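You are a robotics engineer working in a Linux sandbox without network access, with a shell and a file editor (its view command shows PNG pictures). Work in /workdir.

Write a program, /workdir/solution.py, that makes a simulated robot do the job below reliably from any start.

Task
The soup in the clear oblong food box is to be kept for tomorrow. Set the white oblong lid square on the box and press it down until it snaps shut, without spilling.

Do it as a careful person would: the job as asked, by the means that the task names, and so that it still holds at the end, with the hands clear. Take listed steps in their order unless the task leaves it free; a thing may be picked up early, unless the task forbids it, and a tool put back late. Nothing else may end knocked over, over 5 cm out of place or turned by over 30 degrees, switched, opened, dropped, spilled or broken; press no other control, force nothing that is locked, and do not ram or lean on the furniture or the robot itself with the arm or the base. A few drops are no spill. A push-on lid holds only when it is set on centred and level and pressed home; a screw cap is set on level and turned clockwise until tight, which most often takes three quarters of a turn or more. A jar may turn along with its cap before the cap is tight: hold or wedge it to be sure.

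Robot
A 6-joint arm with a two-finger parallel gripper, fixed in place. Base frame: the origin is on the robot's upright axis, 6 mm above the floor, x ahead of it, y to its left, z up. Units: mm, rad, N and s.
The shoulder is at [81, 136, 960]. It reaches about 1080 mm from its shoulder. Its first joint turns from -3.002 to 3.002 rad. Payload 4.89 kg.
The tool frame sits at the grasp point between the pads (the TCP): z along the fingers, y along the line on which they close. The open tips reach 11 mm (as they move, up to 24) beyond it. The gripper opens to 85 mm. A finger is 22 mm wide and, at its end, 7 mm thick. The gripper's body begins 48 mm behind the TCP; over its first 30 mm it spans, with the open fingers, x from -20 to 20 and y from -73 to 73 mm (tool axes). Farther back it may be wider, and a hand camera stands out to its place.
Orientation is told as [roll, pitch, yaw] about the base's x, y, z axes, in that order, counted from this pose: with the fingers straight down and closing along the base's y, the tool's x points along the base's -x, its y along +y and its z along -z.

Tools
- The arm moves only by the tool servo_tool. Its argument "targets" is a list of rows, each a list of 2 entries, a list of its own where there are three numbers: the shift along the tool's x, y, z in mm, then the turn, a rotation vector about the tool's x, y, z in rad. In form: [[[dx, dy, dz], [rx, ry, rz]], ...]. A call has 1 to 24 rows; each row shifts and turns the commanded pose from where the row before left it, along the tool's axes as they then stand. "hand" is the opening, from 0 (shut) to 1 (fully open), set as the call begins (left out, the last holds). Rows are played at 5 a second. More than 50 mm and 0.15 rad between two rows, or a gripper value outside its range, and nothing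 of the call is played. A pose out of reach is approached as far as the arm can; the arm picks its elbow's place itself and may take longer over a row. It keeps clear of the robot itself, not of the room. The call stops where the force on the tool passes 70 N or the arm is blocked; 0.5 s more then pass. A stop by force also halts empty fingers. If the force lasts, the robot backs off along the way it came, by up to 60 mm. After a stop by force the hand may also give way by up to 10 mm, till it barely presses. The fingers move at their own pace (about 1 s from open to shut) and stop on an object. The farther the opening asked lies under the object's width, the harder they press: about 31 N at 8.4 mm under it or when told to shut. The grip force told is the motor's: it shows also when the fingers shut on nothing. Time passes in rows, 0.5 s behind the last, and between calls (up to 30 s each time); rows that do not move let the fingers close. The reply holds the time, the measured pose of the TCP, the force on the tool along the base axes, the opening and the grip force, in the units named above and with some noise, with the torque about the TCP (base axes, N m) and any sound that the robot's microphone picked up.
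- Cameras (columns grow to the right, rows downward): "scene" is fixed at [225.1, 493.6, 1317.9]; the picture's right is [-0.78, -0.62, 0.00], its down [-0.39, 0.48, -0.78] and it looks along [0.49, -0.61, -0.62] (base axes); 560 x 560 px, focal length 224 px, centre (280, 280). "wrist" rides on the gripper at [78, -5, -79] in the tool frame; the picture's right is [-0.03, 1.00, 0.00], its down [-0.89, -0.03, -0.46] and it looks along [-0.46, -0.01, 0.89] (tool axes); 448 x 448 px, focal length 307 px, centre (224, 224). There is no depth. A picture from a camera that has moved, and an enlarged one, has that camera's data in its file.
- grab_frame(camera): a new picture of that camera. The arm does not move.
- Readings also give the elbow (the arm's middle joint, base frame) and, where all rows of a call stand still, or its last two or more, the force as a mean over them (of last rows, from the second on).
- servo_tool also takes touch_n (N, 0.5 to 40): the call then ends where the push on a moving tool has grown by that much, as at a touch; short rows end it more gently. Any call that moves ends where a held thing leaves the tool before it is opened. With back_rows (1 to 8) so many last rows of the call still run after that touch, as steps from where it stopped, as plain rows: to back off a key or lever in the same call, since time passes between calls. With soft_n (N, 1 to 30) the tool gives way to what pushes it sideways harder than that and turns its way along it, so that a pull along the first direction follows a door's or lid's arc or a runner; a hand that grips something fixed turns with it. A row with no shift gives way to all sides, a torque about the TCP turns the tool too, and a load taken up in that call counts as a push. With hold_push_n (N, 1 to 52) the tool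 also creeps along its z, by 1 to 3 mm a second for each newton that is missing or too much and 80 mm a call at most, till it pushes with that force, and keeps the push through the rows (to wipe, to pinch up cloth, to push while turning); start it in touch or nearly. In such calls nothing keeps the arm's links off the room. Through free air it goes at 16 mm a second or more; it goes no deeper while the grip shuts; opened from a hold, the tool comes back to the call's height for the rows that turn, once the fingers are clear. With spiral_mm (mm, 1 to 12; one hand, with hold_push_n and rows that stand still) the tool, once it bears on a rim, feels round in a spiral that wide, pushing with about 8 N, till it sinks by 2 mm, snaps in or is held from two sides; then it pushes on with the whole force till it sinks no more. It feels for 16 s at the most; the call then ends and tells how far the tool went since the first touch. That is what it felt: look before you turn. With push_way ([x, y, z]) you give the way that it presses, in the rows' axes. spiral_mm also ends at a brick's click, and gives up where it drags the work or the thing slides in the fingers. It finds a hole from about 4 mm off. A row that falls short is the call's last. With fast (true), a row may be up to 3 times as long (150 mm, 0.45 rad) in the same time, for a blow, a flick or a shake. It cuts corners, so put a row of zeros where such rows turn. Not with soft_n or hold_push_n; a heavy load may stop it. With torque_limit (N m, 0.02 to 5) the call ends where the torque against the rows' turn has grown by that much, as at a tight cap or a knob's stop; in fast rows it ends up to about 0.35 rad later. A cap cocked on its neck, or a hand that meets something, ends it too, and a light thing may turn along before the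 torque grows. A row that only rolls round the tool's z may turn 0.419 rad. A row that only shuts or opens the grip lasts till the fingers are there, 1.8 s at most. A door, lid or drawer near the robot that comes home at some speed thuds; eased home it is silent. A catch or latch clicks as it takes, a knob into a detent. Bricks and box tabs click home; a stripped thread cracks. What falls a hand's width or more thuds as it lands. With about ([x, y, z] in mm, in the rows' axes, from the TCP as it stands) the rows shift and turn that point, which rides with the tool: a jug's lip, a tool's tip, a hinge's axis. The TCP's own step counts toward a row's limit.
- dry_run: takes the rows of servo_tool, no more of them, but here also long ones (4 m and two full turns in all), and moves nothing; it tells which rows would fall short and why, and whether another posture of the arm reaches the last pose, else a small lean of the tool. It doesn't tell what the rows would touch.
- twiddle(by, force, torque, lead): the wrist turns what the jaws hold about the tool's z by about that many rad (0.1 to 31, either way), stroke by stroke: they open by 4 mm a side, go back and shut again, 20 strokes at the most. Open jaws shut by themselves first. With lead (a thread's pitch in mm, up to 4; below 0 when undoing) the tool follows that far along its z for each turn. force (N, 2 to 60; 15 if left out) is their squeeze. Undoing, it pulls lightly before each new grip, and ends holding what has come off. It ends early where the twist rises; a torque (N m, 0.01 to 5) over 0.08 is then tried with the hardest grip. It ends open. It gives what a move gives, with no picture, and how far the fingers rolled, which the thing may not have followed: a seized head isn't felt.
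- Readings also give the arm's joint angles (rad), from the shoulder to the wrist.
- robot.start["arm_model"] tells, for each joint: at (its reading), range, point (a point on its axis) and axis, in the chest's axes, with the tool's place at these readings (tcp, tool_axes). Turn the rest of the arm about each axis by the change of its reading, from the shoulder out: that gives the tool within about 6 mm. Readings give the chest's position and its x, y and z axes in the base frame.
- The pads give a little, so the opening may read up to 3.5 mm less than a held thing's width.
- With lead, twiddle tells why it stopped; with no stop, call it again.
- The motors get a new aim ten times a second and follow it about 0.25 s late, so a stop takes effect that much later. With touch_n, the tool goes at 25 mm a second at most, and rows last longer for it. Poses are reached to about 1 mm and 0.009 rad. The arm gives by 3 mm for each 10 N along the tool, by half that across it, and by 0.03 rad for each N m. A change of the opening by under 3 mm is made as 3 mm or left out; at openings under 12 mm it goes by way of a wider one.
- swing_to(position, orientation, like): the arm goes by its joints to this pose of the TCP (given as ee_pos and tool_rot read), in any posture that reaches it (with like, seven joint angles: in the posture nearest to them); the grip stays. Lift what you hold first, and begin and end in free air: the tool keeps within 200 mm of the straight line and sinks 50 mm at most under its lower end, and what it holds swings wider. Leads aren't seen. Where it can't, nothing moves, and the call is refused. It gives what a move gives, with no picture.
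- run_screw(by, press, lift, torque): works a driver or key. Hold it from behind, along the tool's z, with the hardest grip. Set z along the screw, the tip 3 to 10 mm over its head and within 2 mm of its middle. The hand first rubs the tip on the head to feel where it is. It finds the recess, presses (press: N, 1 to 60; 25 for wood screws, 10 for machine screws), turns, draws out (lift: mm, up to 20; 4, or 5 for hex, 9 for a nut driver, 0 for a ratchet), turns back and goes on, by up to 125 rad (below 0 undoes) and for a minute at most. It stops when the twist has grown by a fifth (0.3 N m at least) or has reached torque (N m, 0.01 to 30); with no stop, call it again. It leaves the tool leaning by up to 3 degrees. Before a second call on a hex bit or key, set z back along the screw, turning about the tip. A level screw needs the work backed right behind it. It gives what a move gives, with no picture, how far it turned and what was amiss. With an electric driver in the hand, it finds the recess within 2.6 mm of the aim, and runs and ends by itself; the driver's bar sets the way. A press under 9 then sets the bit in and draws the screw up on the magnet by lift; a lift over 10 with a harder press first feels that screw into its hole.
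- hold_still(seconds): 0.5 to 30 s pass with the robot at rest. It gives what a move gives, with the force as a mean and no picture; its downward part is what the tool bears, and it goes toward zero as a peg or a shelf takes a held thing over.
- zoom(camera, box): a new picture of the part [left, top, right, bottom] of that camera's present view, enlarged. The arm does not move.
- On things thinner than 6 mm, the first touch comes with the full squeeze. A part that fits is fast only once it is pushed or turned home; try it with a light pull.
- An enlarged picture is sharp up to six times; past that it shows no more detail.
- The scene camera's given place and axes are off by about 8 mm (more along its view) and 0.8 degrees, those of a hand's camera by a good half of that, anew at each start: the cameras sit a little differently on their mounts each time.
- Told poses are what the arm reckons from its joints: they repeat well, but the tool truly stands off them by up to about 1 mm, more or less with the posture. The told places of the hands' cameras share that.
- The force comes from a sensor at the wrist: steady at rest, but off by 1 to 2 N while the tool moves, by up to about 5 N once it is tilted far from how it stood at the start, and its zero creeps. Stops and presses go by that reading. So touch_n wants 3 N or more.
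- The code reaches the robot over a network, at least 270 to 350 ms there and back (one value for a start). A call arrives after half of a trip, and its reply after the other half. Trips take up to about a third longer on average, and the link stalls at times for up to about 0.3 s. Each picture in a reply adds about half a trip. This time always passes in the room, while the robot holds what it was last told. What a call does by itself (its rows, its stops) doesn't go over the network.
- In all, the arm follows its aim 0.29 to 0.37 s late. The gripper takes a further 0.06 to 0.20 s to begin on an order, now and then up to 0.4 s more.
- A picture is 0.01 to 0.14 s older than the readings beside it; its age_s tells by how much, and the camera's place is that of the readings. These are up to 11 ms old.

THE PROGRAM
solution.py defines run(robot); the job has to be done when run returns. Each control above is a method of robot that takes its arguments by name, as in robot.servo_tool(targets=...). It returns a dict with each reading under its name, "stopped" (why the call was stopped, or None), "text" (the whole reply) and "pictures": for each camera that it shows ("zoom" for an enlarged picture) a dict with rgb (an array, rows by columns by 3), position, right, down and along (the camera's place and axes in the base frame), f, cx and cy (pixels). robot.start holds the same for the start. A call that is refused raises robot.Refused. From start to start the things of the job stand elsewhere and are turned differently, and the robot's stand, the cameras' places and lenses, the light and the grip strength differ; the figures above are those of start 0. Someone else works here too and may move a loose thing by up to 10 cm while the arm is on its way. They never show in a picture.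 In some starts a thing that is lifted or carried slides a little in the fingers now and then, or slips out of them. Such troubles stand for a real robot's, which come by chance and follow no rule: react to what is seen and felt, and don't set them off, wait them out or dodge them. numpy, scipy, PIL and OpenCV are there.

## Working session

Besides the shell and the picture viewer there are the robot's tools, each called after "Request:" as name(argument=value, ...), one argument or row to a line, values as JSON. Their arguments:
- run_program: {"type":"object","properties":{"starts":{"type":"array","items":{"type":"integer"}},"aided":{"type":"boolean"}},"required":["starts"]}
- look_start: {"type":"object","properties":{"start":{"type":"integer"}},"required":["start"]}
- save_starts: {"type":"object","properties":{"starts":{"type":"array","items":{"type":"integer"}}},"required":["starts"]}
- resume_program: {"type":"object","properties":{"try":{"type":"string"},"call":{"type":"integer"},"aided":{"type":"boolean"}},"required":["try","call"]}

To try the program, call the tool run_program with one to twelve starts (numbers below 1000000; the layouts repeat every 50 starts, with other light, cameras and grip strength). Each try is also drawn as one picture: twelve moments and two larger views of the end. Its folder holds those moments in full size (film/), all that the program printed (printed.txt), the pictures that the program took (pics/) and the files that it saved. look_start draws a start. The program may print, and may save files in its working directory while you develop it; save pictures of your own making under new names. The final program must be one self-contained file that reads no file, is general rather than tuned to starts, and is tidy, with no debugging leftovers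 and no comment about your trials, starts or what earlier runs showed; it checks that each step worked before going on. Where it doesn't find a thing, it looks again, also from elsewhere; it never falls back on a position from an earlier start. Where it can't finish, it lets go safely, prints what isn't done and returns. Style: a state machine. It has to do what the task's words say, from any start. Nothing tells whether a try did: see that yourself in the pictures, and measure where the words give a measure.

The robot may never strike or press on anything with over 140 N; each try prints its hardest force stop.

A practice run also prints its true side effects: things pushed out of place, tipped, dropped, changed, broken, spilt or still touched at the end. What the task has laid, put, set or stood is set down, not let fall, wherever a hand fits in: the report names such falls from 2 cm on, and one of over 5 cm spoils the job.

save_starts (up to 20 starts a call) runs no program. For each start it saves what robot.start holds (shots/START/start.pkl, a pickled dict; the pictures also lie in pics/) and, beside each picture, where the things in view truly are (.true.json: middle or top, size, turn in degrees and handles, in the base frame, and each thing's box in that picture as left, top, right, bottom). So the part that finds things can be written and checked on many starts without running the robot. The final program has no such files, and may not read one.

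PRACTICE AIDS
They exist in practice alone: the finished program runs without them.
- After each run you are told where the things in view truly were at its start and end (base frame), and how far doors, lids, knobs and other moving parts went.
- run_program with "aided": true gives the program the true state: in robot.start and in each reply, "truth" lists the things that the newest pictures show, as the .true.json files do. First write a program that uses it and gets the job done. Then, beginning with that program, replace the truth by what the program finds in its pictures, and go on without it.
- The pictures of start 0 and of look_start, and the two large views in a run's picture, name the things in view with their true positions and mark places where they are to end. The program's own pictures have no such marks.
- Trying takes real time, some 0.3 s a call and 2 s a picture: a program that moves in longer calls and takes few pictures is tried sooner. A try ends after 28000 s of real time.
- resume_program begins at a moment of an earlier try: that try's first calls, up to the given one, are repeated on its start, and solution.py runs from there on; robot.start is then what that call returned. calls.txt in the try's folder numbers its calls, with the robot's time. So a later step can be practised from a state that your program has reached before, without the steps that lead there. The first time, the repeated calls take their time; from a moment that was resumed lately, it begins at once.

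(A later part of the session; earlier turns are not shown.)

```bash
cd /workdir && wc -l src/*.py && cat src/a_base.py src/d_plan.py
```

```text
  332 src/a_base.py
  151 src/b_fit.py
  121 src/c_survey.py
   99 src/d_plan.py
  378 src/e_job.py
   67 src/z_dev.py
 1148 total
"""Set the white lid on the soup box and press it until it snaps shut.

The lid is wider than the jaws, so it is pinched by its raised rim, one finger in
the recess of its top. It fits the box with about half a millimetre of play, so it is
led on as by hand: the end tab is laid against the box, then one long side is hooked
over the box's rim, and then the lid is levelled, lowered, let go and pressed.

Poses are 4x4 matrices in mm. The lid's frame lies in the middle of its skirt's lower
edge, x toward the tab on which it stands, z out of its top. The box's frame lies in
the middle of its rim, x along its length, z up.
"""
import itertools
from collections import Counter, namedtuple

import cv2
import numpy as np
from scipy.ndimage import gaussian_filter1d, map_coordinates
from scipy.spatial.transform import Rotation

inv = np.linalg.inv
norm = np.linalg.norm

UP = np.array([0.0, 0.0, 1.0])
FINGERS_DOWN = np.diag([-1.0, 1.0, -1.0])
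JAW_SPAN = 85.0
TIP = 24.0                  # fingertips beyond the TCP, jaws nearly shut
FINGER_HALF = 11.0
USUAL_TABLE = 760.0         # only to aim the first look; heights are then measured

LID_SHAPE = (85.1, 49.0, 29.8)      # half length, half width, corner radius
LID_HEIGHT = 16.7
LID_EDGE = 15.5             # height at which its top edge is rounded off
LID_FLOOR = 12.7            # floor of the recess above the skirt's lower edge
LID_RIM = 12.0              # width of the raised rim
LID_HOLLOW = 8.3            # depth of its skirt, by which it sinks over the box's rim
BOX_SHAPE = (80.7, 44.8, 25.4)
BOX_HEIGHT = 60.5
BOX_FLANGE = 3.0            # height of the outer face of its rim
SOUP_DEPTH = 30.0


# ---------------------------------------------------------------- geometry

def turn(vector):
    return Rotation.from_rotvec(vector).as_matrix()


def frame(place=(0, 0, 0), rotation=(0, 0, 0)):
    """A pose from a place and a rotation matrix or vector."""
    pose = np.eye(4)
    pose[:3, :3] = rotation if np.ndim(rotation) == 2 else turn(rotation)
    pose[:3, 3] = place
    return pose


HALF_TURN = frame(rotation=UP * np.pi)


def apply(pose, points):
    return np.asarray(points, float) @ pose[:3, :3].T + pose[:3, 3]


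def raised(pose, height):
    return frame(UP * height) @ pose


def about(point, vector):
    """The motion that turns by a rotation vector about a point."""
    return frame(point, vector) @ frame(-np.asarray(point, float))


def difference(a, b):
    """Shift and rotation vector from pose a to pose b, in a's axes."""
    step = inv(a) @ b
    return np.r_[step[:3, 3], Rotation.from_matrix(step[:3, :3]).as_rotvec()]


def tilt_of(pose):
    return float(np.arccos(np.clip(pose[2, 2], -1, 1)))


def yaw_of(pose):
    return float(np.arctan2(pose[1, 0], pose[0, 0]))


def wrap(angle):
    return (angle + np.pi) % (2 * np.pi) - np.pi


def solve(misses, x, trust, scales):
    """Gauss-Newton steps on x, which is drawn toward zero; misses beyond a step's scale count less."""
    unit = np.eye(len(x))
    for scale in scales:
        miss = misses(x)
        slope = np.array([(misses(x + 1e-4 * row) - miss) / 1e-4 for row in unit])
        weighted = slope * trust / (1 + (miss / scale) ** 2)
        x = x - np.linalg.solve(weighted @ slope.T + unit, weighted @ miss + x)
    return x


def outline(shape, spacing=3.0):
    """Points round a rounded rectangle and their outward normals."""
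    a, b, r = shape
    points, normals = [], []
    for k, (sx, sy) in enumerate([(1, 1), (-1, 1), (-1, -1), (1, -1)]):
        corner = np.array([sx * (a - r), sy * (b - r), 0.0])
        for angle in (k + (np.arange(14) + 0.5) / 14) * np.pi / 2:
            normals.append([np.cos(angle), np.sin(angle), 0.0])
            points.append(corner + r * np.array(normals[-1]))
        normal = turn(UP * (k + 1) * np.pi / 2)[:, 0]
        length = 2 * ((b if k % 2 else a) - r)
        count = int(length / spacing)
        for along in (np.arange(count) + 0.5) / count * length:
            normals.append(normal)
            points.append(corner + r * normal + along * np.cross(UP, normal))
    return np.array(points), np.array(normals)


# ---------------------------------------------------------------- the arm

class Arm:
    """Absolute moves on top of servo_tool, and a model of what the arm reaches."""

    STILL = [[0.0, 0.0, 0.0], [0.0, 0.0, 0.0]]

    def __init__(self, robot):
        self.robot = robot
        self.reply = robot.start
        self.aim = self.pose
        self.snapped = False
        model = robot.start["arm_model"]
        point, axis = np.array(model["point"]), np.array(model["axis"])
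        self.shoulder = point[0] + robot.start["chest position"]
        self.offset = (point[5] - point[0]) @ axis[1]
        self.length = sum(norm(np.cross(point[b] - point[a], axis[1])) for a, b in ((1, 3), (3, 4)))
        self.wrist = abs((point[6] - point[5]) @ axis[5])
        self.hand = abs((model["tcp"] - point[5]) @ axis[6])
        self.roll_limit = model["range"][6][1]

    @property
    def pose(self):
        rotation = Rotation.from_euler("xyz", self.reply["tool_rot"]).as_matrix()
        return frame(self.reply["ee_pos"], rotation @ FINGERS_DOWN)

    @property
    def gap(self):
        return self.reply["finger_gap"]

    def _servo(self, rows, **options):
        self.reply = self.robot.servo_tool(targets=rows, **options)
        self.snapped |= any(line.startswith("heard") and "snap" in line for line in self.reply["text"].splitlines())

    def heading(self, pose):
        """The first joint's angle at a pose, and the wrist's place from the shoulder."""
        wrist = pose[:3, 3] - self.hand * pose[:3, 2] - self.shoulder
        aside = np.arcsin(min(1.0, self.offset / norm(wrist[:2])))
        return np.arctan2(wrist[1], wrist[0]) - aside, wrist

    def _wrist_axes(self, pose):
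        heading = self.heading(pose)[0]
        across = np.array([-np.sin(heading), np.cos(heading), 0.0])
        inward = np.cross(across, pose[:3, 2])
        return across, inward / norm(inward)

    def stretch(self, pose):
        """The distance that the upper arm and forearm span at a pose."""
        across, inward = self._wrist_axes(pose)
        return norm(self.heading(pose)[1] + self.wrist * inward - self.offset * across)

    def slack(self, pose):
        """How many mm the arm has left at a pose; below zero it is out of reach."""
        roll = np.arccos(np.clip(self._wrist_axes(pose)[1] @ pose[:3, 0], -1, 1))
        return self.length - self.stretch(pose) if roll < self.roll_limit - 0.15 else -1000.0

    def bearing(self, point):
        return np.arctan2(point[1] - self.shoulder[1], point[0] - self.shoulder[0])

    def within_reach(self, pose, margin=8, pivot=(0, 0, TIP)):
        """A pose leaned back, about a point in the tool's frame, as far as reach requires."""
        point = apply(pose, pivot)
        axis = turn(UP * self.bearing(point))[:, 1]
        for angle in np.arange(0, 1.0, 0.01):
            leaned = about(point, -angle * axis) @ pose
            if self.stretch(leaned) < self.length - margin:
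                break
        return leaned

    def pointing_at(self, point, offset, yaw):
        """The tool, as upright as reach allows, with a point at that offset in its frame."""
        upright = frame(point, turn(UP * yaw) @ FINGERS_DOWN) @ frame(np.negative(offset))
        return self.within_reach(upright, 12, offset)

    def swing(self, a, b):
        """The yaw through which the wrist turns the tool from one pose to another."""
        return self._attitude(b)[2] - self._attitude(a)[2]

    def _attitude(self, pose):
        """Lean (x, y) and yaw of a pose; between two such yaws the wrist meets no stop."""
        axis = np.cross(UP, -pose[:3, 2])
        lean = axis / max(norm(axis), 1e-9) * np.arctan2(norm(axis), -pose[2, 2])
        heading = self.heading(pose)[0]
        yaw = yaw_of(turn(-lean) @ pose[:3, :3] @ FINGERS_DOWN)
        return np.array([lean[0], lean[1], heading + wrap(yaw - heading)])

    def _path(self, goals, step, swing):
        path = [self.aim]
        for goal in goals:
            first = np.r_[path[-1][:3, 3], self._attitude(path[-1])]
            change = np.r_[goal[:3, 3], self._attitude(goal)] - first
            rows = int(np.ceil(max(norm(change[:3]) / step, (norm(change[3:5]) + abs(change[5])) / swing, 0.5)))
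            for k in range(1, rows + 1):
                x = first + change * k / rows
                path.append(frame(x[:3], turn([x[3], x[4], 0]) @ turn(UP * x[5]) @ FINGERS_DOWN))
        return path

    def move(self, *goals, step=45.0, swing=0.14, settle=1, **options):
        """Go through the poses; False if the robot stopped on the way."""
        path = self._path(goals, step, swing)
        path += [path[-1]] * settle
        for first in range(0, len(path) - 1, 24):
            part = path[first:first + 25]
            rows = [difference(a, b).round(5).reshape(2, 3).tolist() for a, b in zip(part, part[1:])]
            self._servo(rows, **options)
            error = difference(part[-1], self.pose)
            if self.reply["stopped"] or norm(error[:3]) > 3 or norm(error[3:]) > 0.03:
                self.aim = self.pose
                if self.reply["stopped"]:
                    return False
            else:
                self.aim = part[-1] @ frame(0.2 * error[:3], 0.2 * error[3:])
        return True

    def feel(self, goal, step=1.5, force=3.0):
        """Creep toward a pose; True if something was touched before it."""
        return not self.move(goal, step=step, touch_n=force)

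    def set_gap(self, gap):
        self._servo([self.STILL] * 2, hand=gap / JAW_SPAN)

    def bear_down(self, depth):
        """Lower the aim against something firm; returns the upward force on the tool."""
        row = [(-depth / 2 * self.aim[2, :3]).tolist(), [0.0, 0.0, 0.0]]
        self._servo([row] * 2 + [self.STILL] * 3)
        self.aim = self.pose if self.reply["stopped"] else raised(self.aim, -depth)
        return self.reply["contact_force"][2]


# ---------------------------------------------------------------- finding things

class View:
    """A picture with its camera's data; mount corrects the camera's told pose."""

    def __init__(self, picture, tool=None, gap=None, mount=np.eye(4)):
        self.rgb = np.asarray(picture["rgb"], np.float32)
        axes = np.column_stack([picture["right"], picture["down"], picture["along"]])
        self.told = frame(picture["position"], Rotation.from_matrix(axes).as_matrix())
        self.camera = self.told @ mount
        self.focal = picture["f"]
        self.centre = np.array([picture["cx"], picture["cy"]]) - 0.5
        self.tool, self.gap = tool, gap

    def project(self, points):
        """Pixels of points in the base frame."""
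        local = (points - self.camera[:3, 3]) @ self.camera[:3, :3]
        return self.centre + self.focal * local[..., :2] / np.maximum(local[..., 2:], 1.0)


def whiteness(rgb):
    return rgb.min(axis=-1)


def redness(rgb):
    return (rgb[..., 0] - rgb[..., 1:].max(axis=-1)) * 255 / (rgb[..., 0] + 60)


def soup_colour(rgb):
    """Redness, with the glare of lamps filled in where red surrounds it."""
    red = redness(rgb)
    bright = (whiteness(rgb) > 175).astype(np.uint8)
    count, labels = cv2.connectedComponents(bright)
    border = bright > cv2.erode(bright, np.ones((3, 3)))
    nearby = cv2.dilate(red, np.ones((9, 9)))[border]
    around = np.bincount(labels[border], nearby, count) / (np.bincount(labels[border], None, count) + 1)
    glare = cv2.dilate(np.where(around > 62, around, 0)[labels], np.ones((3, 3)))
    return np.maximum(red, 1.3 * glare).astype(np.float32)


def find_patches(view, measure, levels, size, height):
    """Evenly coloured oblongs of about a size on a level plane; their poses, best first."""
    cell = 2.5
    xs, ys = np.arange(450, 1300, cell), np.arange(-800, 900, cell)
    grid = np.stack([*np.meshgrid(xs, ys), np.full((len(ys), len(xs)), height)], axis=-1)
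    pixels = view.project(grid).astype(np.float32)
    plan = cv2.remap(measure(cv2.GaussianBlur(view.rgb, (0, 0), 0.7)), pixels, None, cv2.INTER_LINEAR)
    disc = cv2.getStructuringElement(cv2.MORPH_ELLIPSE, (11, 11))
    found = []
    for level in levels:
        mask = cv2.morphologyEx((plan > level).astype(np.uint8), cv2.MORPH_CLOSE, np.ones((3, 3)))
        mask = cv2.morphologyEx(mask, cv2.MORPH_OPEN, disc)
        for contour in cv2.findContours(mask, cv2.RETR_EXTERNAL, cv2.CHAIN_APPROX_SIMPLE)[0]:
            (x, y), sides, angle = cv2.minAreaRect(contour)
            ratio = np.log(np.maximum(np.sort(sides)[::-1], 1) * cell / size)
            if np.abs(ratio).max() > 0.6:
                continue
            inside = cv2.drawContours(np.zeros_like(mask), [contour], 0, 1, -1)
            ring = cv2.dilate(inside, disc, iterations=2) - cv2.dilate(inside, disc)
            core = plan[cv2.erode(inside, np.ones((5, 5))) > 0]
            contrast = max(np.median(core) - np.median(plan[ring > 0]), 1.0)
            fill = cv2.contourArea(contour) / np.prod(sides)
            misfit = norm(ratio) + 2 * max(0.0, 0.88 - fill) + (core.std() + 10) / contrast
            yaw = np.radians(angle + (90 if sides[0] < sides[1] else 0))
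            place = [xs[0] + x * cell, ys[0] + y * cell, height]
            found.append((misfit + max(0.0, norm(place[:2]) - 1100) / 200, frame(place, UP * yaw)))
    best = []
    for misfit, pose in sorted(found, key=lambda entry: entry[0]):
        if misfit < 1 and all(norm(pose[:2, 3] - other[:2, 3]) > 50 for other in best):
            best.append(pose)
    return best[:3]


def spot_lid(view, table):
    """Likely poses of the lid, on the table or up on the box."""
    return [raised(pose, -10) for height in (15, 60)
            for pose in find_patches(view, whiteness, range(90, 250, 15), (175, 105), table + height)]


def spot_box(view, table):
    """Likely poses of the box, told by the soup in it."""
    patches = find_patches(view, soup_colour, range(45, 180, 15), (140, 75), table + SOUP_DEPTH)
    return [raised(pose, BOX_HEIGHT - SOUP_DEPTH) for pose in patches]


# ---------------------------------------------------------------- planning

PINCH_GAP = 24.0
CARRY_HEIGHT = 22.0         # of the lid's skirt over the box's rim
SKIRT_INSIDE = 45.5
UPEND_LEAN = 0.58

# Steps that lead the lid on: the pinched side's shift toward the tab, outward and up, the lift of
# the other side (rad), the mm for each row, and whether a touch on the way means a miss.
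LEAD_IN = [((5.0, 0.0, CARRY_HEIGHT), 0.0, 10.0, True),
           ((5.0, 0.0, 3.5), 0.0, 3.0, True),
           ((-3.0, 0.0, 3.5), 0.0, 2.0, False),
           ((-2.5, 5.0, 2.0), 0.18, 2.0, False),
           ((-2.5, 5.0, -3.5), 0.18, 2.0, True),
           ((-2.5, -3.2, -3.5), 0.18, 2.0, False),
           ((-2.5, -3.5, -4.0), 0.09, 2.0, False),
           ((-2.5, -3.5, -4.0), 0.0, 2.0, False)]

# Outer points of the nearly shut fingers, their links, the hand's body, its cameras and the wrist.
HAND_POINTS = np.array([(sx * x, sy * y, z)
                        for x, y, z in [(11, 19, 24), (12, 22, 5), (19, 36, -15), (21, 48, -30), (21, 60, -45),
                                        (40, 60, -75), (100, 25, -60), (100, 25, -105), (55, 55, -200)]
                        for sx in (-1, 0, 1) for sy in (-1, 0, 1)], float)


def both_ways(pose):
    return pose, pose @ HALF_TURN


def lead_in(seat, side):
    """The lid's poses on its way onto a seat, when it is pinched on that side."""
    hinge = [0, side * SKIRT_INSIDE, 0]
    return [seat @ frame([x, side * y, z]) @ about(hinge, [-side * lift, 0, 0]) for (x, y, z), lift, *_ in LEAD_IN]


def rim_grip(side, along, pitch, roll, facing):
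    """The tool's pose in the lid's frame for a pinch on a long side of the raised rim."""
    depth = FINGER_HALF * abs(np.sin(pitch)) - LID_RIM / 2 * np.sin(roll) - 0.5
    tip = [along, side * (LID_SHAPE[1] - LID_RIM / 2), LID_FLOOR + depth]
    rotation = turn([-side * roll, 0, 0]) @ turn([0, pitch, 0]) @ turn(UP * facing) @ FINGERS_DOWN
    return frame(tip, rotation) @ frame([0, 0, -TIP])


def grip_choices():
    """Pinches as (cost, side, grip); the surest is in the middle of a side, leaning a little outward."""
    shapes = itertools.product((0, 14, -14, 28, -28),
                               (0, 0.13, -0.13, 0.19, -0.19, 0.25, -0.25, 0.35, -0.35, 0.5, -0.5),
                               (0.08, 0.12, 0.16, 0.2, 0.25, 0.3))
    for cost, shape in sorted((abs(a) / 28 + (p / 0.13) ** 2 + r / 0.04, (a, p, r)) for a, p, r in shapes):
        for side, facing in itertools.product((1, -1), (0, np.pi)):
            yield cost, side, rim_grip(side, *shape, facing)


def hand_is_clear(tool, box):
    """Whether the hand keeps off the box and the table."""
    points = apply(inv(box) @ tool, HAND_POINTS)
    over_box = (np.abs(points[:, :2]) < np.add(BOX_SHAPE[:2], 4)).all(axis=1)
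    return bool(np.all(points[:, 2] > np.where(over_box, 1.0, 2.0 - BOX_HEIGHT)))


Plan = namedtuple("Plan", "side grip goal")


def plan_grip(arm, lid, box, place, onto_box):
    """The easiest pinch with which the arm takes the lid and brings it to a place; or None."""
    best, best_cost = None, np.inf
    for cost, side, grip in grip_choices():
        if cost >= best_cost:
            break
        pick = lid @ grip
        if arm.slack(raised(pick, 35)) < 3 or not hand_is_clear(pick, box):
            continue
        for goal in both_ways(place):
            way = lead_in(goal, side) if onto_box else [goal]
            slack = min(arm.slack(pose @ grip) for pose in way + [lid])
            total = cost + 0.3 * abs(arm.swing(pick, goal @ grip)) + 0.02 * max(0.0, 25 - slack)
            total += 20 * (1 + pick[2, 2])
            if slack > 3 and total < best_cost and hand_is_clear(goal @ grip, box):
                best, best_cost = Plan(side, grip, goal), total
    return best


def plan_upending(arm, lid, box, place):
    """For a lid on its back: a leaning pinch on an end, to stand it on its long edge at a place.

    Returns the lid's pose, with y toward that edge, and the plan; or None.
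    """
    goal = place @ frame(UP * LID_SHAPE[1], [-np.pi / 2, 0, 0])
    height = LID_HEIGHT - LID_HOLLOW + FINGER_HALF * np.sin(UPEND_LEAN) + 1.5
    choices = []
    for pose, end, facing in itertools.product(both_ways(lid), (1, -1), (np.pi / 2, -np.pi / 2)):
        rotation = turn([UPEND_LEAN, 0, 0]) @ turn(UP * facing) @ FINGERS_DOWN
        grip = frame([end * LID_SHAPE[0], 0, height], rotation) @ frame([0, 0, -TIP])
        tools = [pose @ grip, raised(pose, 35) @ grip, goal @ grip]
        if all(arm.slack(tool) > 3 and hand_is_clear(tool, box) for tool in tools):
            choices.append((abs(arm.swing(tools[0], tools[-1])), pose, Plan(end, grip, goal)))
    return min(choices, key=lambda choice: choice[0])[1:] if choices else None
```

```bash
cd /workdir && cat src/e_job.py
```

```text
# ---------------------------------------------------------------- the job

FIRST_LOOK = (20, 0, 200)    # the thing's place in the tool's frame
# Closer looks: the tool's yaw from the arm's bearing, and the thing's place in the tool's frame.
LOOKS = {"box": [(-1.9, (25, 40, 125)), (0.0, (15, -45, 110)), (1.9, (25, 40, 125))],
         "lid": [(1.9, (35, 30, 135)), (0.0, (35, -30, 130)), (-1.9, (35, 30, 135))]}
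LYING_TILT = 0.059          # the lid on a table stands on its tab
LYING_HEIGHT = 5.1
TOPPLE_RUN = 75.0           # how far from where it stood a toppled lid comes to lie
PRESS_LIMITS = (54.0, 58.0, 62.0)
MOST_VISITS = 40


class Setback(Exception):
    """A move was stopped, or the lid is no longer in the fingers."""


class Stuck(Exception):
    """The job cannot be carried on."""


class Job:
    """A state machine: each state is a method that returns the next one, or None at the end."""

    def __init__(self, robot):
        self.robot = robot
        self.arm = Arm(robot)
        self.home = self.arm.pose
        self.survey = Survey()
        self.table = USUAL_TABLE
        self.box = self.lid = None
        self.box_is_sure = self.lid_is_sure = False
        self.watch = None
        self.alarms = 0
        self.last_seen = {}
        self.lid_place = None
        self.plan = None

    def run(self):
        state, visits = self.measure_box, Counter()
        try:
            while state:
                visits[state] += 1
                if visits[state] > MOST_VISITS:
                    raise Stuck(f"the step '{state.__name__}' keeps failing")
                try:
                    state = state()
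                except Setback:
                    state = self.recover
        except (Stuck, self.robot.Refused) as reason:
            self.give_up(reason)

    # ---- states

    def measure_box(self):
        for thing in self.search(BOX):
            self.watch = BoxWatch(self.robot, thing.pose)
            if self.look_round(thing):
                break
        self.box, self.box_is_sure = thing, True
        if self.lid_place is None:
            self.table = thing.pose[2, 3] - BOX_HEIGHT
        return self.grasp if self.lid_is_sure else self.measure_lid

    def measure_lid(self):
        self.lid = next(thing for thing in self.search(LID) if self.look_round(thing))
        if self.lid_is_seated():
            return self.finish if self.arm.snapped and self.presses else self.press
        self.arm.snapped, self.presses = False, 0
        if not self.lid_is_on_table():
            return self.fetch
        return self.feel_lid if abs(self.lid.pose[2, 0]) > LYING_TILT / 2 else self.upend

    def feel_lid(self):
        """Touch the lid's floor, which fixes all heights."""
        doubt = 30 if self.lid_place is None else 12
        self.lid.floor_points.append(self.touch(apply(self.lid.pose, UP * LID_FLOOR), doubt))
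        self.go(raised(self.arm.aim, 35))
        self.survey.adjust()
        if self.lid_place is None:
            self.lid_place = self.lying_lid()
        self.table = self.lying_lid()[2, 3] - LYING_HEIGHT
        self.lid_is_sure = True
        return self.grasp

    def grasp(self):
        if not self.box_unmoved():
            return self.measure_box
        lid = self.lying_lid()
        self.plan = plan_grip(self.arm, lid, self.seat(), self.seat(), onto_box=True)
        if self.plan is None:
            return self.fetch
        return self.bring_over if self.pick_up(lid) else self.measure_lid

    def bring_over(self):
        self.carry_across(self.plan.goal)
        self.check_grip()
        way = lead_in(self.plan.goal, self.plan.side)
        within_reach = self.arm.slack(way[-1] @ self.plan.grip) > 0
        return self.set_on if within_reach and self.box_unmoved() else self.put_back

    def set_on(self):
        """Lead the lid onto the box; let go only if it sinks over the rim."""
        self.box_is_sure = False
        seat = self.plan.goal
        for _ in range(2):
            way = lead_in(seat, self.plan.side)
            led = all(self.arm.move(pose @ self.plan.grip, step=step, swing=0.06, touch_n=3.0 if guarded else 10.0)
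                      for pose, (_, _, step, guarded) in zip(way, LEAD_IN))
            rests = led and self.arm.feel(raised(self.arm.aim, -9))
            self.check_hold()
            if not rests:
                break
            if self.held_lid()[2, 3] < seat[2, 3] - LID_HOLLOW + 3.2:
                return self.let_go
            seat = raised(way[-1], seat[2, 3] - way[-1][2, 3])      # the box has slid along with the lid
            self.carry(self.lifted(self.held_lid()), step=6.0)
            self.check_grip()
        return self.put_back

    def fetch(self):
        """Pick up a lid that lies askew or awkwardly, to lay it down properly."""
        self.box_is_sure = False
        self.plan = plan_grip(self.arm, self.lid.pose, self.seat(), self.free_place(), onto_box=False)
        if self.plan is None:
            raise Stuck("no grip on it is within reach")
        return self.put_back if self.pick_up(self.lid.pose) else self.measure_lid

    def put_back(self):
        """Lay the lid on the table, to begin afresh."""
        def effort(place):
            tool = place @ self.plan.grip
            return not hand_is_clear(tool, self.seat()), self.arm.slack(tool) < 2, abs(self.arm.swing(self.arm.aim, tool))

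        self.carry(self.lifted(self.held_lid()), step=10.0)
        place = min(both_ways(self.free_place()), key=effort)
        self.carry_across(place)
        self.check_grip()
        self.carry(raised(place, 16), step=20.0)
        self.arm.feel(raised(self.arm.aim, -24), step=2.0)
        return self.let_go

    def let_go(self):
        self.last_seen["lid"] = self.held_lid()[:3, 3]
        self.arm.set_gap(PINCH_GAP)
        self.go(self.arm.within_reach(raised(self.arm.aim, 30)), step=10.0)
        self.plan = None
        return self.measure_lid

    def upend(self):
        """Stand a lid that lies on its back on its long edge, the hollow side toward the robot."""
        middle, floor = self.lid.pose[:2, 3], LID_HEIGHT - LID_HOLLOW
        if self.lid_place is None:
            self.table = self.touch(np.r_[middle, self.table + floor], 30)[2] - floor
        lid = frame([*middle, self.table], UP * yaw_of(self.lid.pose))
        spot = self.free_place(room=245)[:2, 3]
        place = frame([*spot, self.table], UP * (self.arm.bearing(spot) + np.pi / 2)) @ frame([0, -TOPPLE_RUN, 0])
        choice = plan_upending(self.arm, lid, self.seat(), place)
        if choice is None:
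            raise Stuck("it lies on its back and cannot be turned over there")
        lid, self.plan = choice
        if not self.pick_up(lid):
            return self.measure_lid
        self.carry_across(place)
        self.carry(*[self.lifted(place) @ frame(rotation=[angle, 0, 0]) for angle in np.linspace(0, -np.pi / 2, 13)])
        self.carry(raised(self.plan.goal, 10), step=10.0)
        self.arm.feel(raised(self.arm.aim, -18))
        return self.topple

    def topple(self):
        """Let the standing lid go, reach over it and tip it onto its hollow side."""
        stand, self.plan = self.plan.goal, None
        self.last_seen["lid"] = apply(stand, UP * TOPPLE_RUN)
        self.arm.set_gap(PINCH_GAP)
        self.go(self.arm.aim @ frame(UP * -50), step=10.0)
        points = apply(stand, [(0, -90, 60), (0, -90, -32), (0, -38, -32), (0, -38, 22)])
        way = [self.arm.pointing_at(point, (0, 0, TIP), self.arm.bearing(point)) for point in points]
        self.go(*way[:3], step=20.0, hand=0.0)
        self.go(way[3], step=5.0)
        return self.measure_lid

    def press(self):
        """Press the lid's middle harder and harder until it snaps."""
        if self.presses == len(PRESS_LIMITS):
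            raise Stuck("it sits on the box but no snap was heard under a firm push")
        self.touch(apply(self.lid.pose, UP * LID_FLOOR), 10)
        start, limit = self.arm.aim, PRESS_LIMITS[self.presses]
        self.presses += 1
        for _ in range(18):
            snapped = self.arm.snapped
            if self.arm.bear_down(2.0) > limit or snapped or self.arm.reply["stopped"]:
                break
        self.go(self.arm.within_reach(raised(start, 20)), step=10.0)
        return self.measure_lid

    def finish(self):
        self.withdraw()
        print("The lid is on the box and has snapped shut.")

    def recover(self):
        """After a stop or a slip: free the hand, and trust no place any more."""
        self.box_is_sure = self.lid_is_sure = False
        if self.plan is None:
            self.go(self.arm.within_reach(raised(self.arm.aim, 30)), step=10.0)
            return self.measure_lid if self.box else self.measure_box
        return self.put_back if self.holding() else self.let_go

    def give_up(self, reason):
        print(f"Not done: the lid is not snapped shut on the box, because {reason}.")
        try:
            if self.holding():
                self.arm.feel(raised(self.arm.aim, self.table + TIP - self.arm.aim[2, 3]), step=3.0)
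                self.arm.set_gap(PINCH_GAP)
            self.withdraw()
        except (Setback, self.robot.Refused):
            print("The hand could not be drawn back all the way.")

    # ---- looking

    def look(self):
        picture = self.robot.grab_frame(camera="wrist")["pictures"]["wrist"]
        return View(picture, self.arm.pose, self.arm.gap, self.survey.mount)

    def look_at(self, point, yaw, offset):
        self.travel(self.arm.pointing_at(point, offset, self.arm.bearing(point) + yaw), JAW_SPAN)
        return self.look()

    def places_to_look(self, kind):
        """Where a thing was last, what looks like it from the scene camera, then the whole table."""
        if kind.name in self.last_seen:
            yield from itertools.product([self.last_seen[kind.name]], (0.0, 1.9, -1.9))
        scene = View(self.robot.grab_frame(camera="scene")["pictures"]["scene"])
        for pose in kind.spot(scene, self.table)[:3]:
            yield from itertools.product([pose[:3, 3]], (0.0, 1.9))
        for radius, bearing in itertools.product((860, 700), (0.0, 0.25, 0.5, 0.75, -0.25, -0.5, -0.75)):
            yield self.arm.shoulder + radius * turn(UP * bearing)[:, 0], 0.0

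    def search(self, kind):
        """Look from place to place, and yield each thing that seems to be of that kind."""
        height = self.table + (BOX_HEIGHT if kind is BOX else LID_HEIGHT)
        for point, yaw in itertools.chain(self.places_to_look(kind), self.places_to_look(kind)):
            view = self.look_at(np.r_[point[:2], height], yaw, FIRST_LOOK)
            pose = recognise(kind, view, self.table)
            if pose is not None:
                thing = Thing(kind, pose)
                thing.add(view, pose)
                yield thing
        raise Stuck(f"the {kind.name} is nowhere to be seen")

    def look_round(self, thing):
        """Measure a thing from several sides; False if it did not stay put."""
        for yaw, offset in LOOKS[thing.kind.name]:
            view = self.look_at(thing.pose[:3, 3], yaw, offset)
            pose = recognise(thing.kind, view, self.table, thing.pose)
            if pose is not None:
                thing.add(view, pose)
        if len(thing.sightings) < 3 or not self.survey.take_in(thing):
            return False
        self.last_seen[thing.kind.name] = thing.pose[:3, 3]
        return True

    def box_unmoved(self):
        """Whether the box is still where it was measured, as far as the scene camera can tell."""
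        if self.box_is_sure and self.alarms < 4 and self.watch.sees_move():
            self.alarms += 1
            self.box_is_sure = False
        return self.box_is_sure

    def check_grip(self):
        """See how the lid sits in the fingers, if they hold it by its rim."""
        if self.arm.gap < LID_RIM - 4:
            return
        pinch = apply(self.plan.grip, [0, 0, TIP - 2])
        spread = np.array([0.4, 0.1, 0.1, 0.005, 0.003, 0.002])
        pose, support = Tracer(self.look(), LID).fit(self.held_lid(), spread, (20, 12, 6, 3), pinch)
        if support > 0.6:
            self.plan = self.plan._replace(grip=inv(pose) @ self.arm.pose)

    # ---- what is known

    def seat(self):
        return raised(self.box.pose, self.table + BOX_HEIGHT - self.box.pose[2, 3])

    def lid_is_on_table(self):
        return tilt_of(self.lid.pose) < LYING_TILT + 0.04 and self.lid.pose[2, 3] < self.table + LYING_HEIGHT + 20

    def lid_is_seated(self):
        lid = self.lid.pose
        return tilt_of(lid) < 0.03 and abs(lid[2, 3] - self.seat()[2, 3] + LID_HOLLOW) < 3

    def lying_lid(self):
        """The pose of the lid on the table, with x toward its higher end, under which the tab stands."""
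        lid = self.lid.pose if self.lid.pose[2, 0] > 0 else self.lid.pose @ HALF_TURN
        rotation = turn(UP * yaw_of(lid)) @ turn([0, -LYING_TILT, 0])
        return frame(apply(lid, UP * LID_FLOOR), rotation) @ frame(UP * -LID_FLOOR)

    def free_place(self, room=180.0):
        """A level pose for the lid where it first lay, with at least that room to the box's middle."""
        lid = self.lid.pose if self.lid_place is None else self.lid_place
        away = lid[:2, 3] - self.box.pose[:2, 3]
        spot = lid[:2, 3] + away * max(0.0, room / norm(away) - 1)
        return frame([*spot, self.table + LYING_HEIGHT], UP * yaw_of(lid))

    def held_lid(self):
        return self.arm.pose @ inv(self.plan.grip)

    def holding(self):
        return self.plan is not None and 1.0 < self.arm.gap < LID_RIM + 3

    def check_hold(self):
        if not self.holding():
            raise Setback

    # ---- moving

    def go(self, *poses, **options):
        if not self.arm.move(*poses, **options):
            raise Setback

    def travel(self, goal, gap):
        """Bring the empty hand to a pose, passing over the box."""
        safe = self.table + BOX_HEIGHT + TIP + 35
        way = [self.arm.within_reach(raised(pose, safe - pose[2, 3]))
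               for pose in (self.arm.aim, goal) if pose[2, 3] < safe]
        self.go(*way, goal, hand=gap / JAW_SPAN, settle=2)

    def withdraw(self):
        tool = self.arm.aim
        self.go(self.arm.within_reach(raised(tool, max(30.0, self.table + 220 - tool[2, 3]))), self.home)

    def touch(self, point, doubt):
        """Feel with shut fingers for a surface within doubt mm of a point; returns where it is."""
        tool = self.arm.pointing_at(point + UP * doubt, (0, 0, TIP), self.arm.bearing(point))
        self.travel(tool, 0)
        if not self.arm.feel(raised(tool, -2 * doubt)):
            raise Setback
        corners = apply(self.arm.pose, [(x, y, TIP) for x in (-FINGER_HALF, FINGER_HALF) for y in (-7, 7)])
        return corners[corners[:, 2].argmin()]

    def pick_up(self, lid):
        """Pinch the lid as planned and lift it; False if it no longer lies there."""
        self.lid_is_sure = False
        pick = lid @ self.plan.grip
        self.travel(frame(lid[:3, 2] * 30) @ pick, PINCH_GAP)
        if not still_lies_at(self.look(), self.lid.pose):
            self.plan = None
            return False
        if self.arm.feel(frame(lid[:3, 2] * 6) @ pick, step=4.0):
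            raise Setback
        self.go(pick, step=2.0, settle=2)
        self.arm.set_gap(0)
        self.check_hold()
        self.carry(raised(lid, 15), step=8.0)
        self.check_grip()
        self.carry(self.lifted(lid), step=20.0)
        return True

    def lifted(self, lid):
        """A pose of the lid raised until all of it is clear of the box's rim."""
        lowest = apply(lid, LID_OUTLINE[0])[:, 2].min()
        return raised(lid, max(0.0, self.table + BOX_HEIGHT + CARRY_HEIGHT - lowest))

    def carry(self, *lid_poses, **options):
        self.go(*[self.arm.within_reach(pose @ self.plan.grip, 1) for pose in lid_poses], **options)
        self.check_hold()

    def carry_across(self, goal):
        """Carry the lid level to over a goal, turning it about its middle."""
        start, end = self.arm.aim @ inv(self.plan.grip), self.lifted(frame(goal[:3, 3], UP * yaw_of(goal)))
        swing = self.arm.swing(self.arm.aim, end @ self.plan.grip)
        shift = start[:3, 3] - end[:3, 3]
        count = int(max(norm(shift) / 30, abs(swing) / 0.12)) + 1
        self.carry(*[frame(shift * rest) @ end @ frame(rotation=UP * -swing * rest)
                     for rest in np.linspace(1, 0, count + 1)[1:]], settle=2)


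def run(robot):
    Job(robot).run()
```

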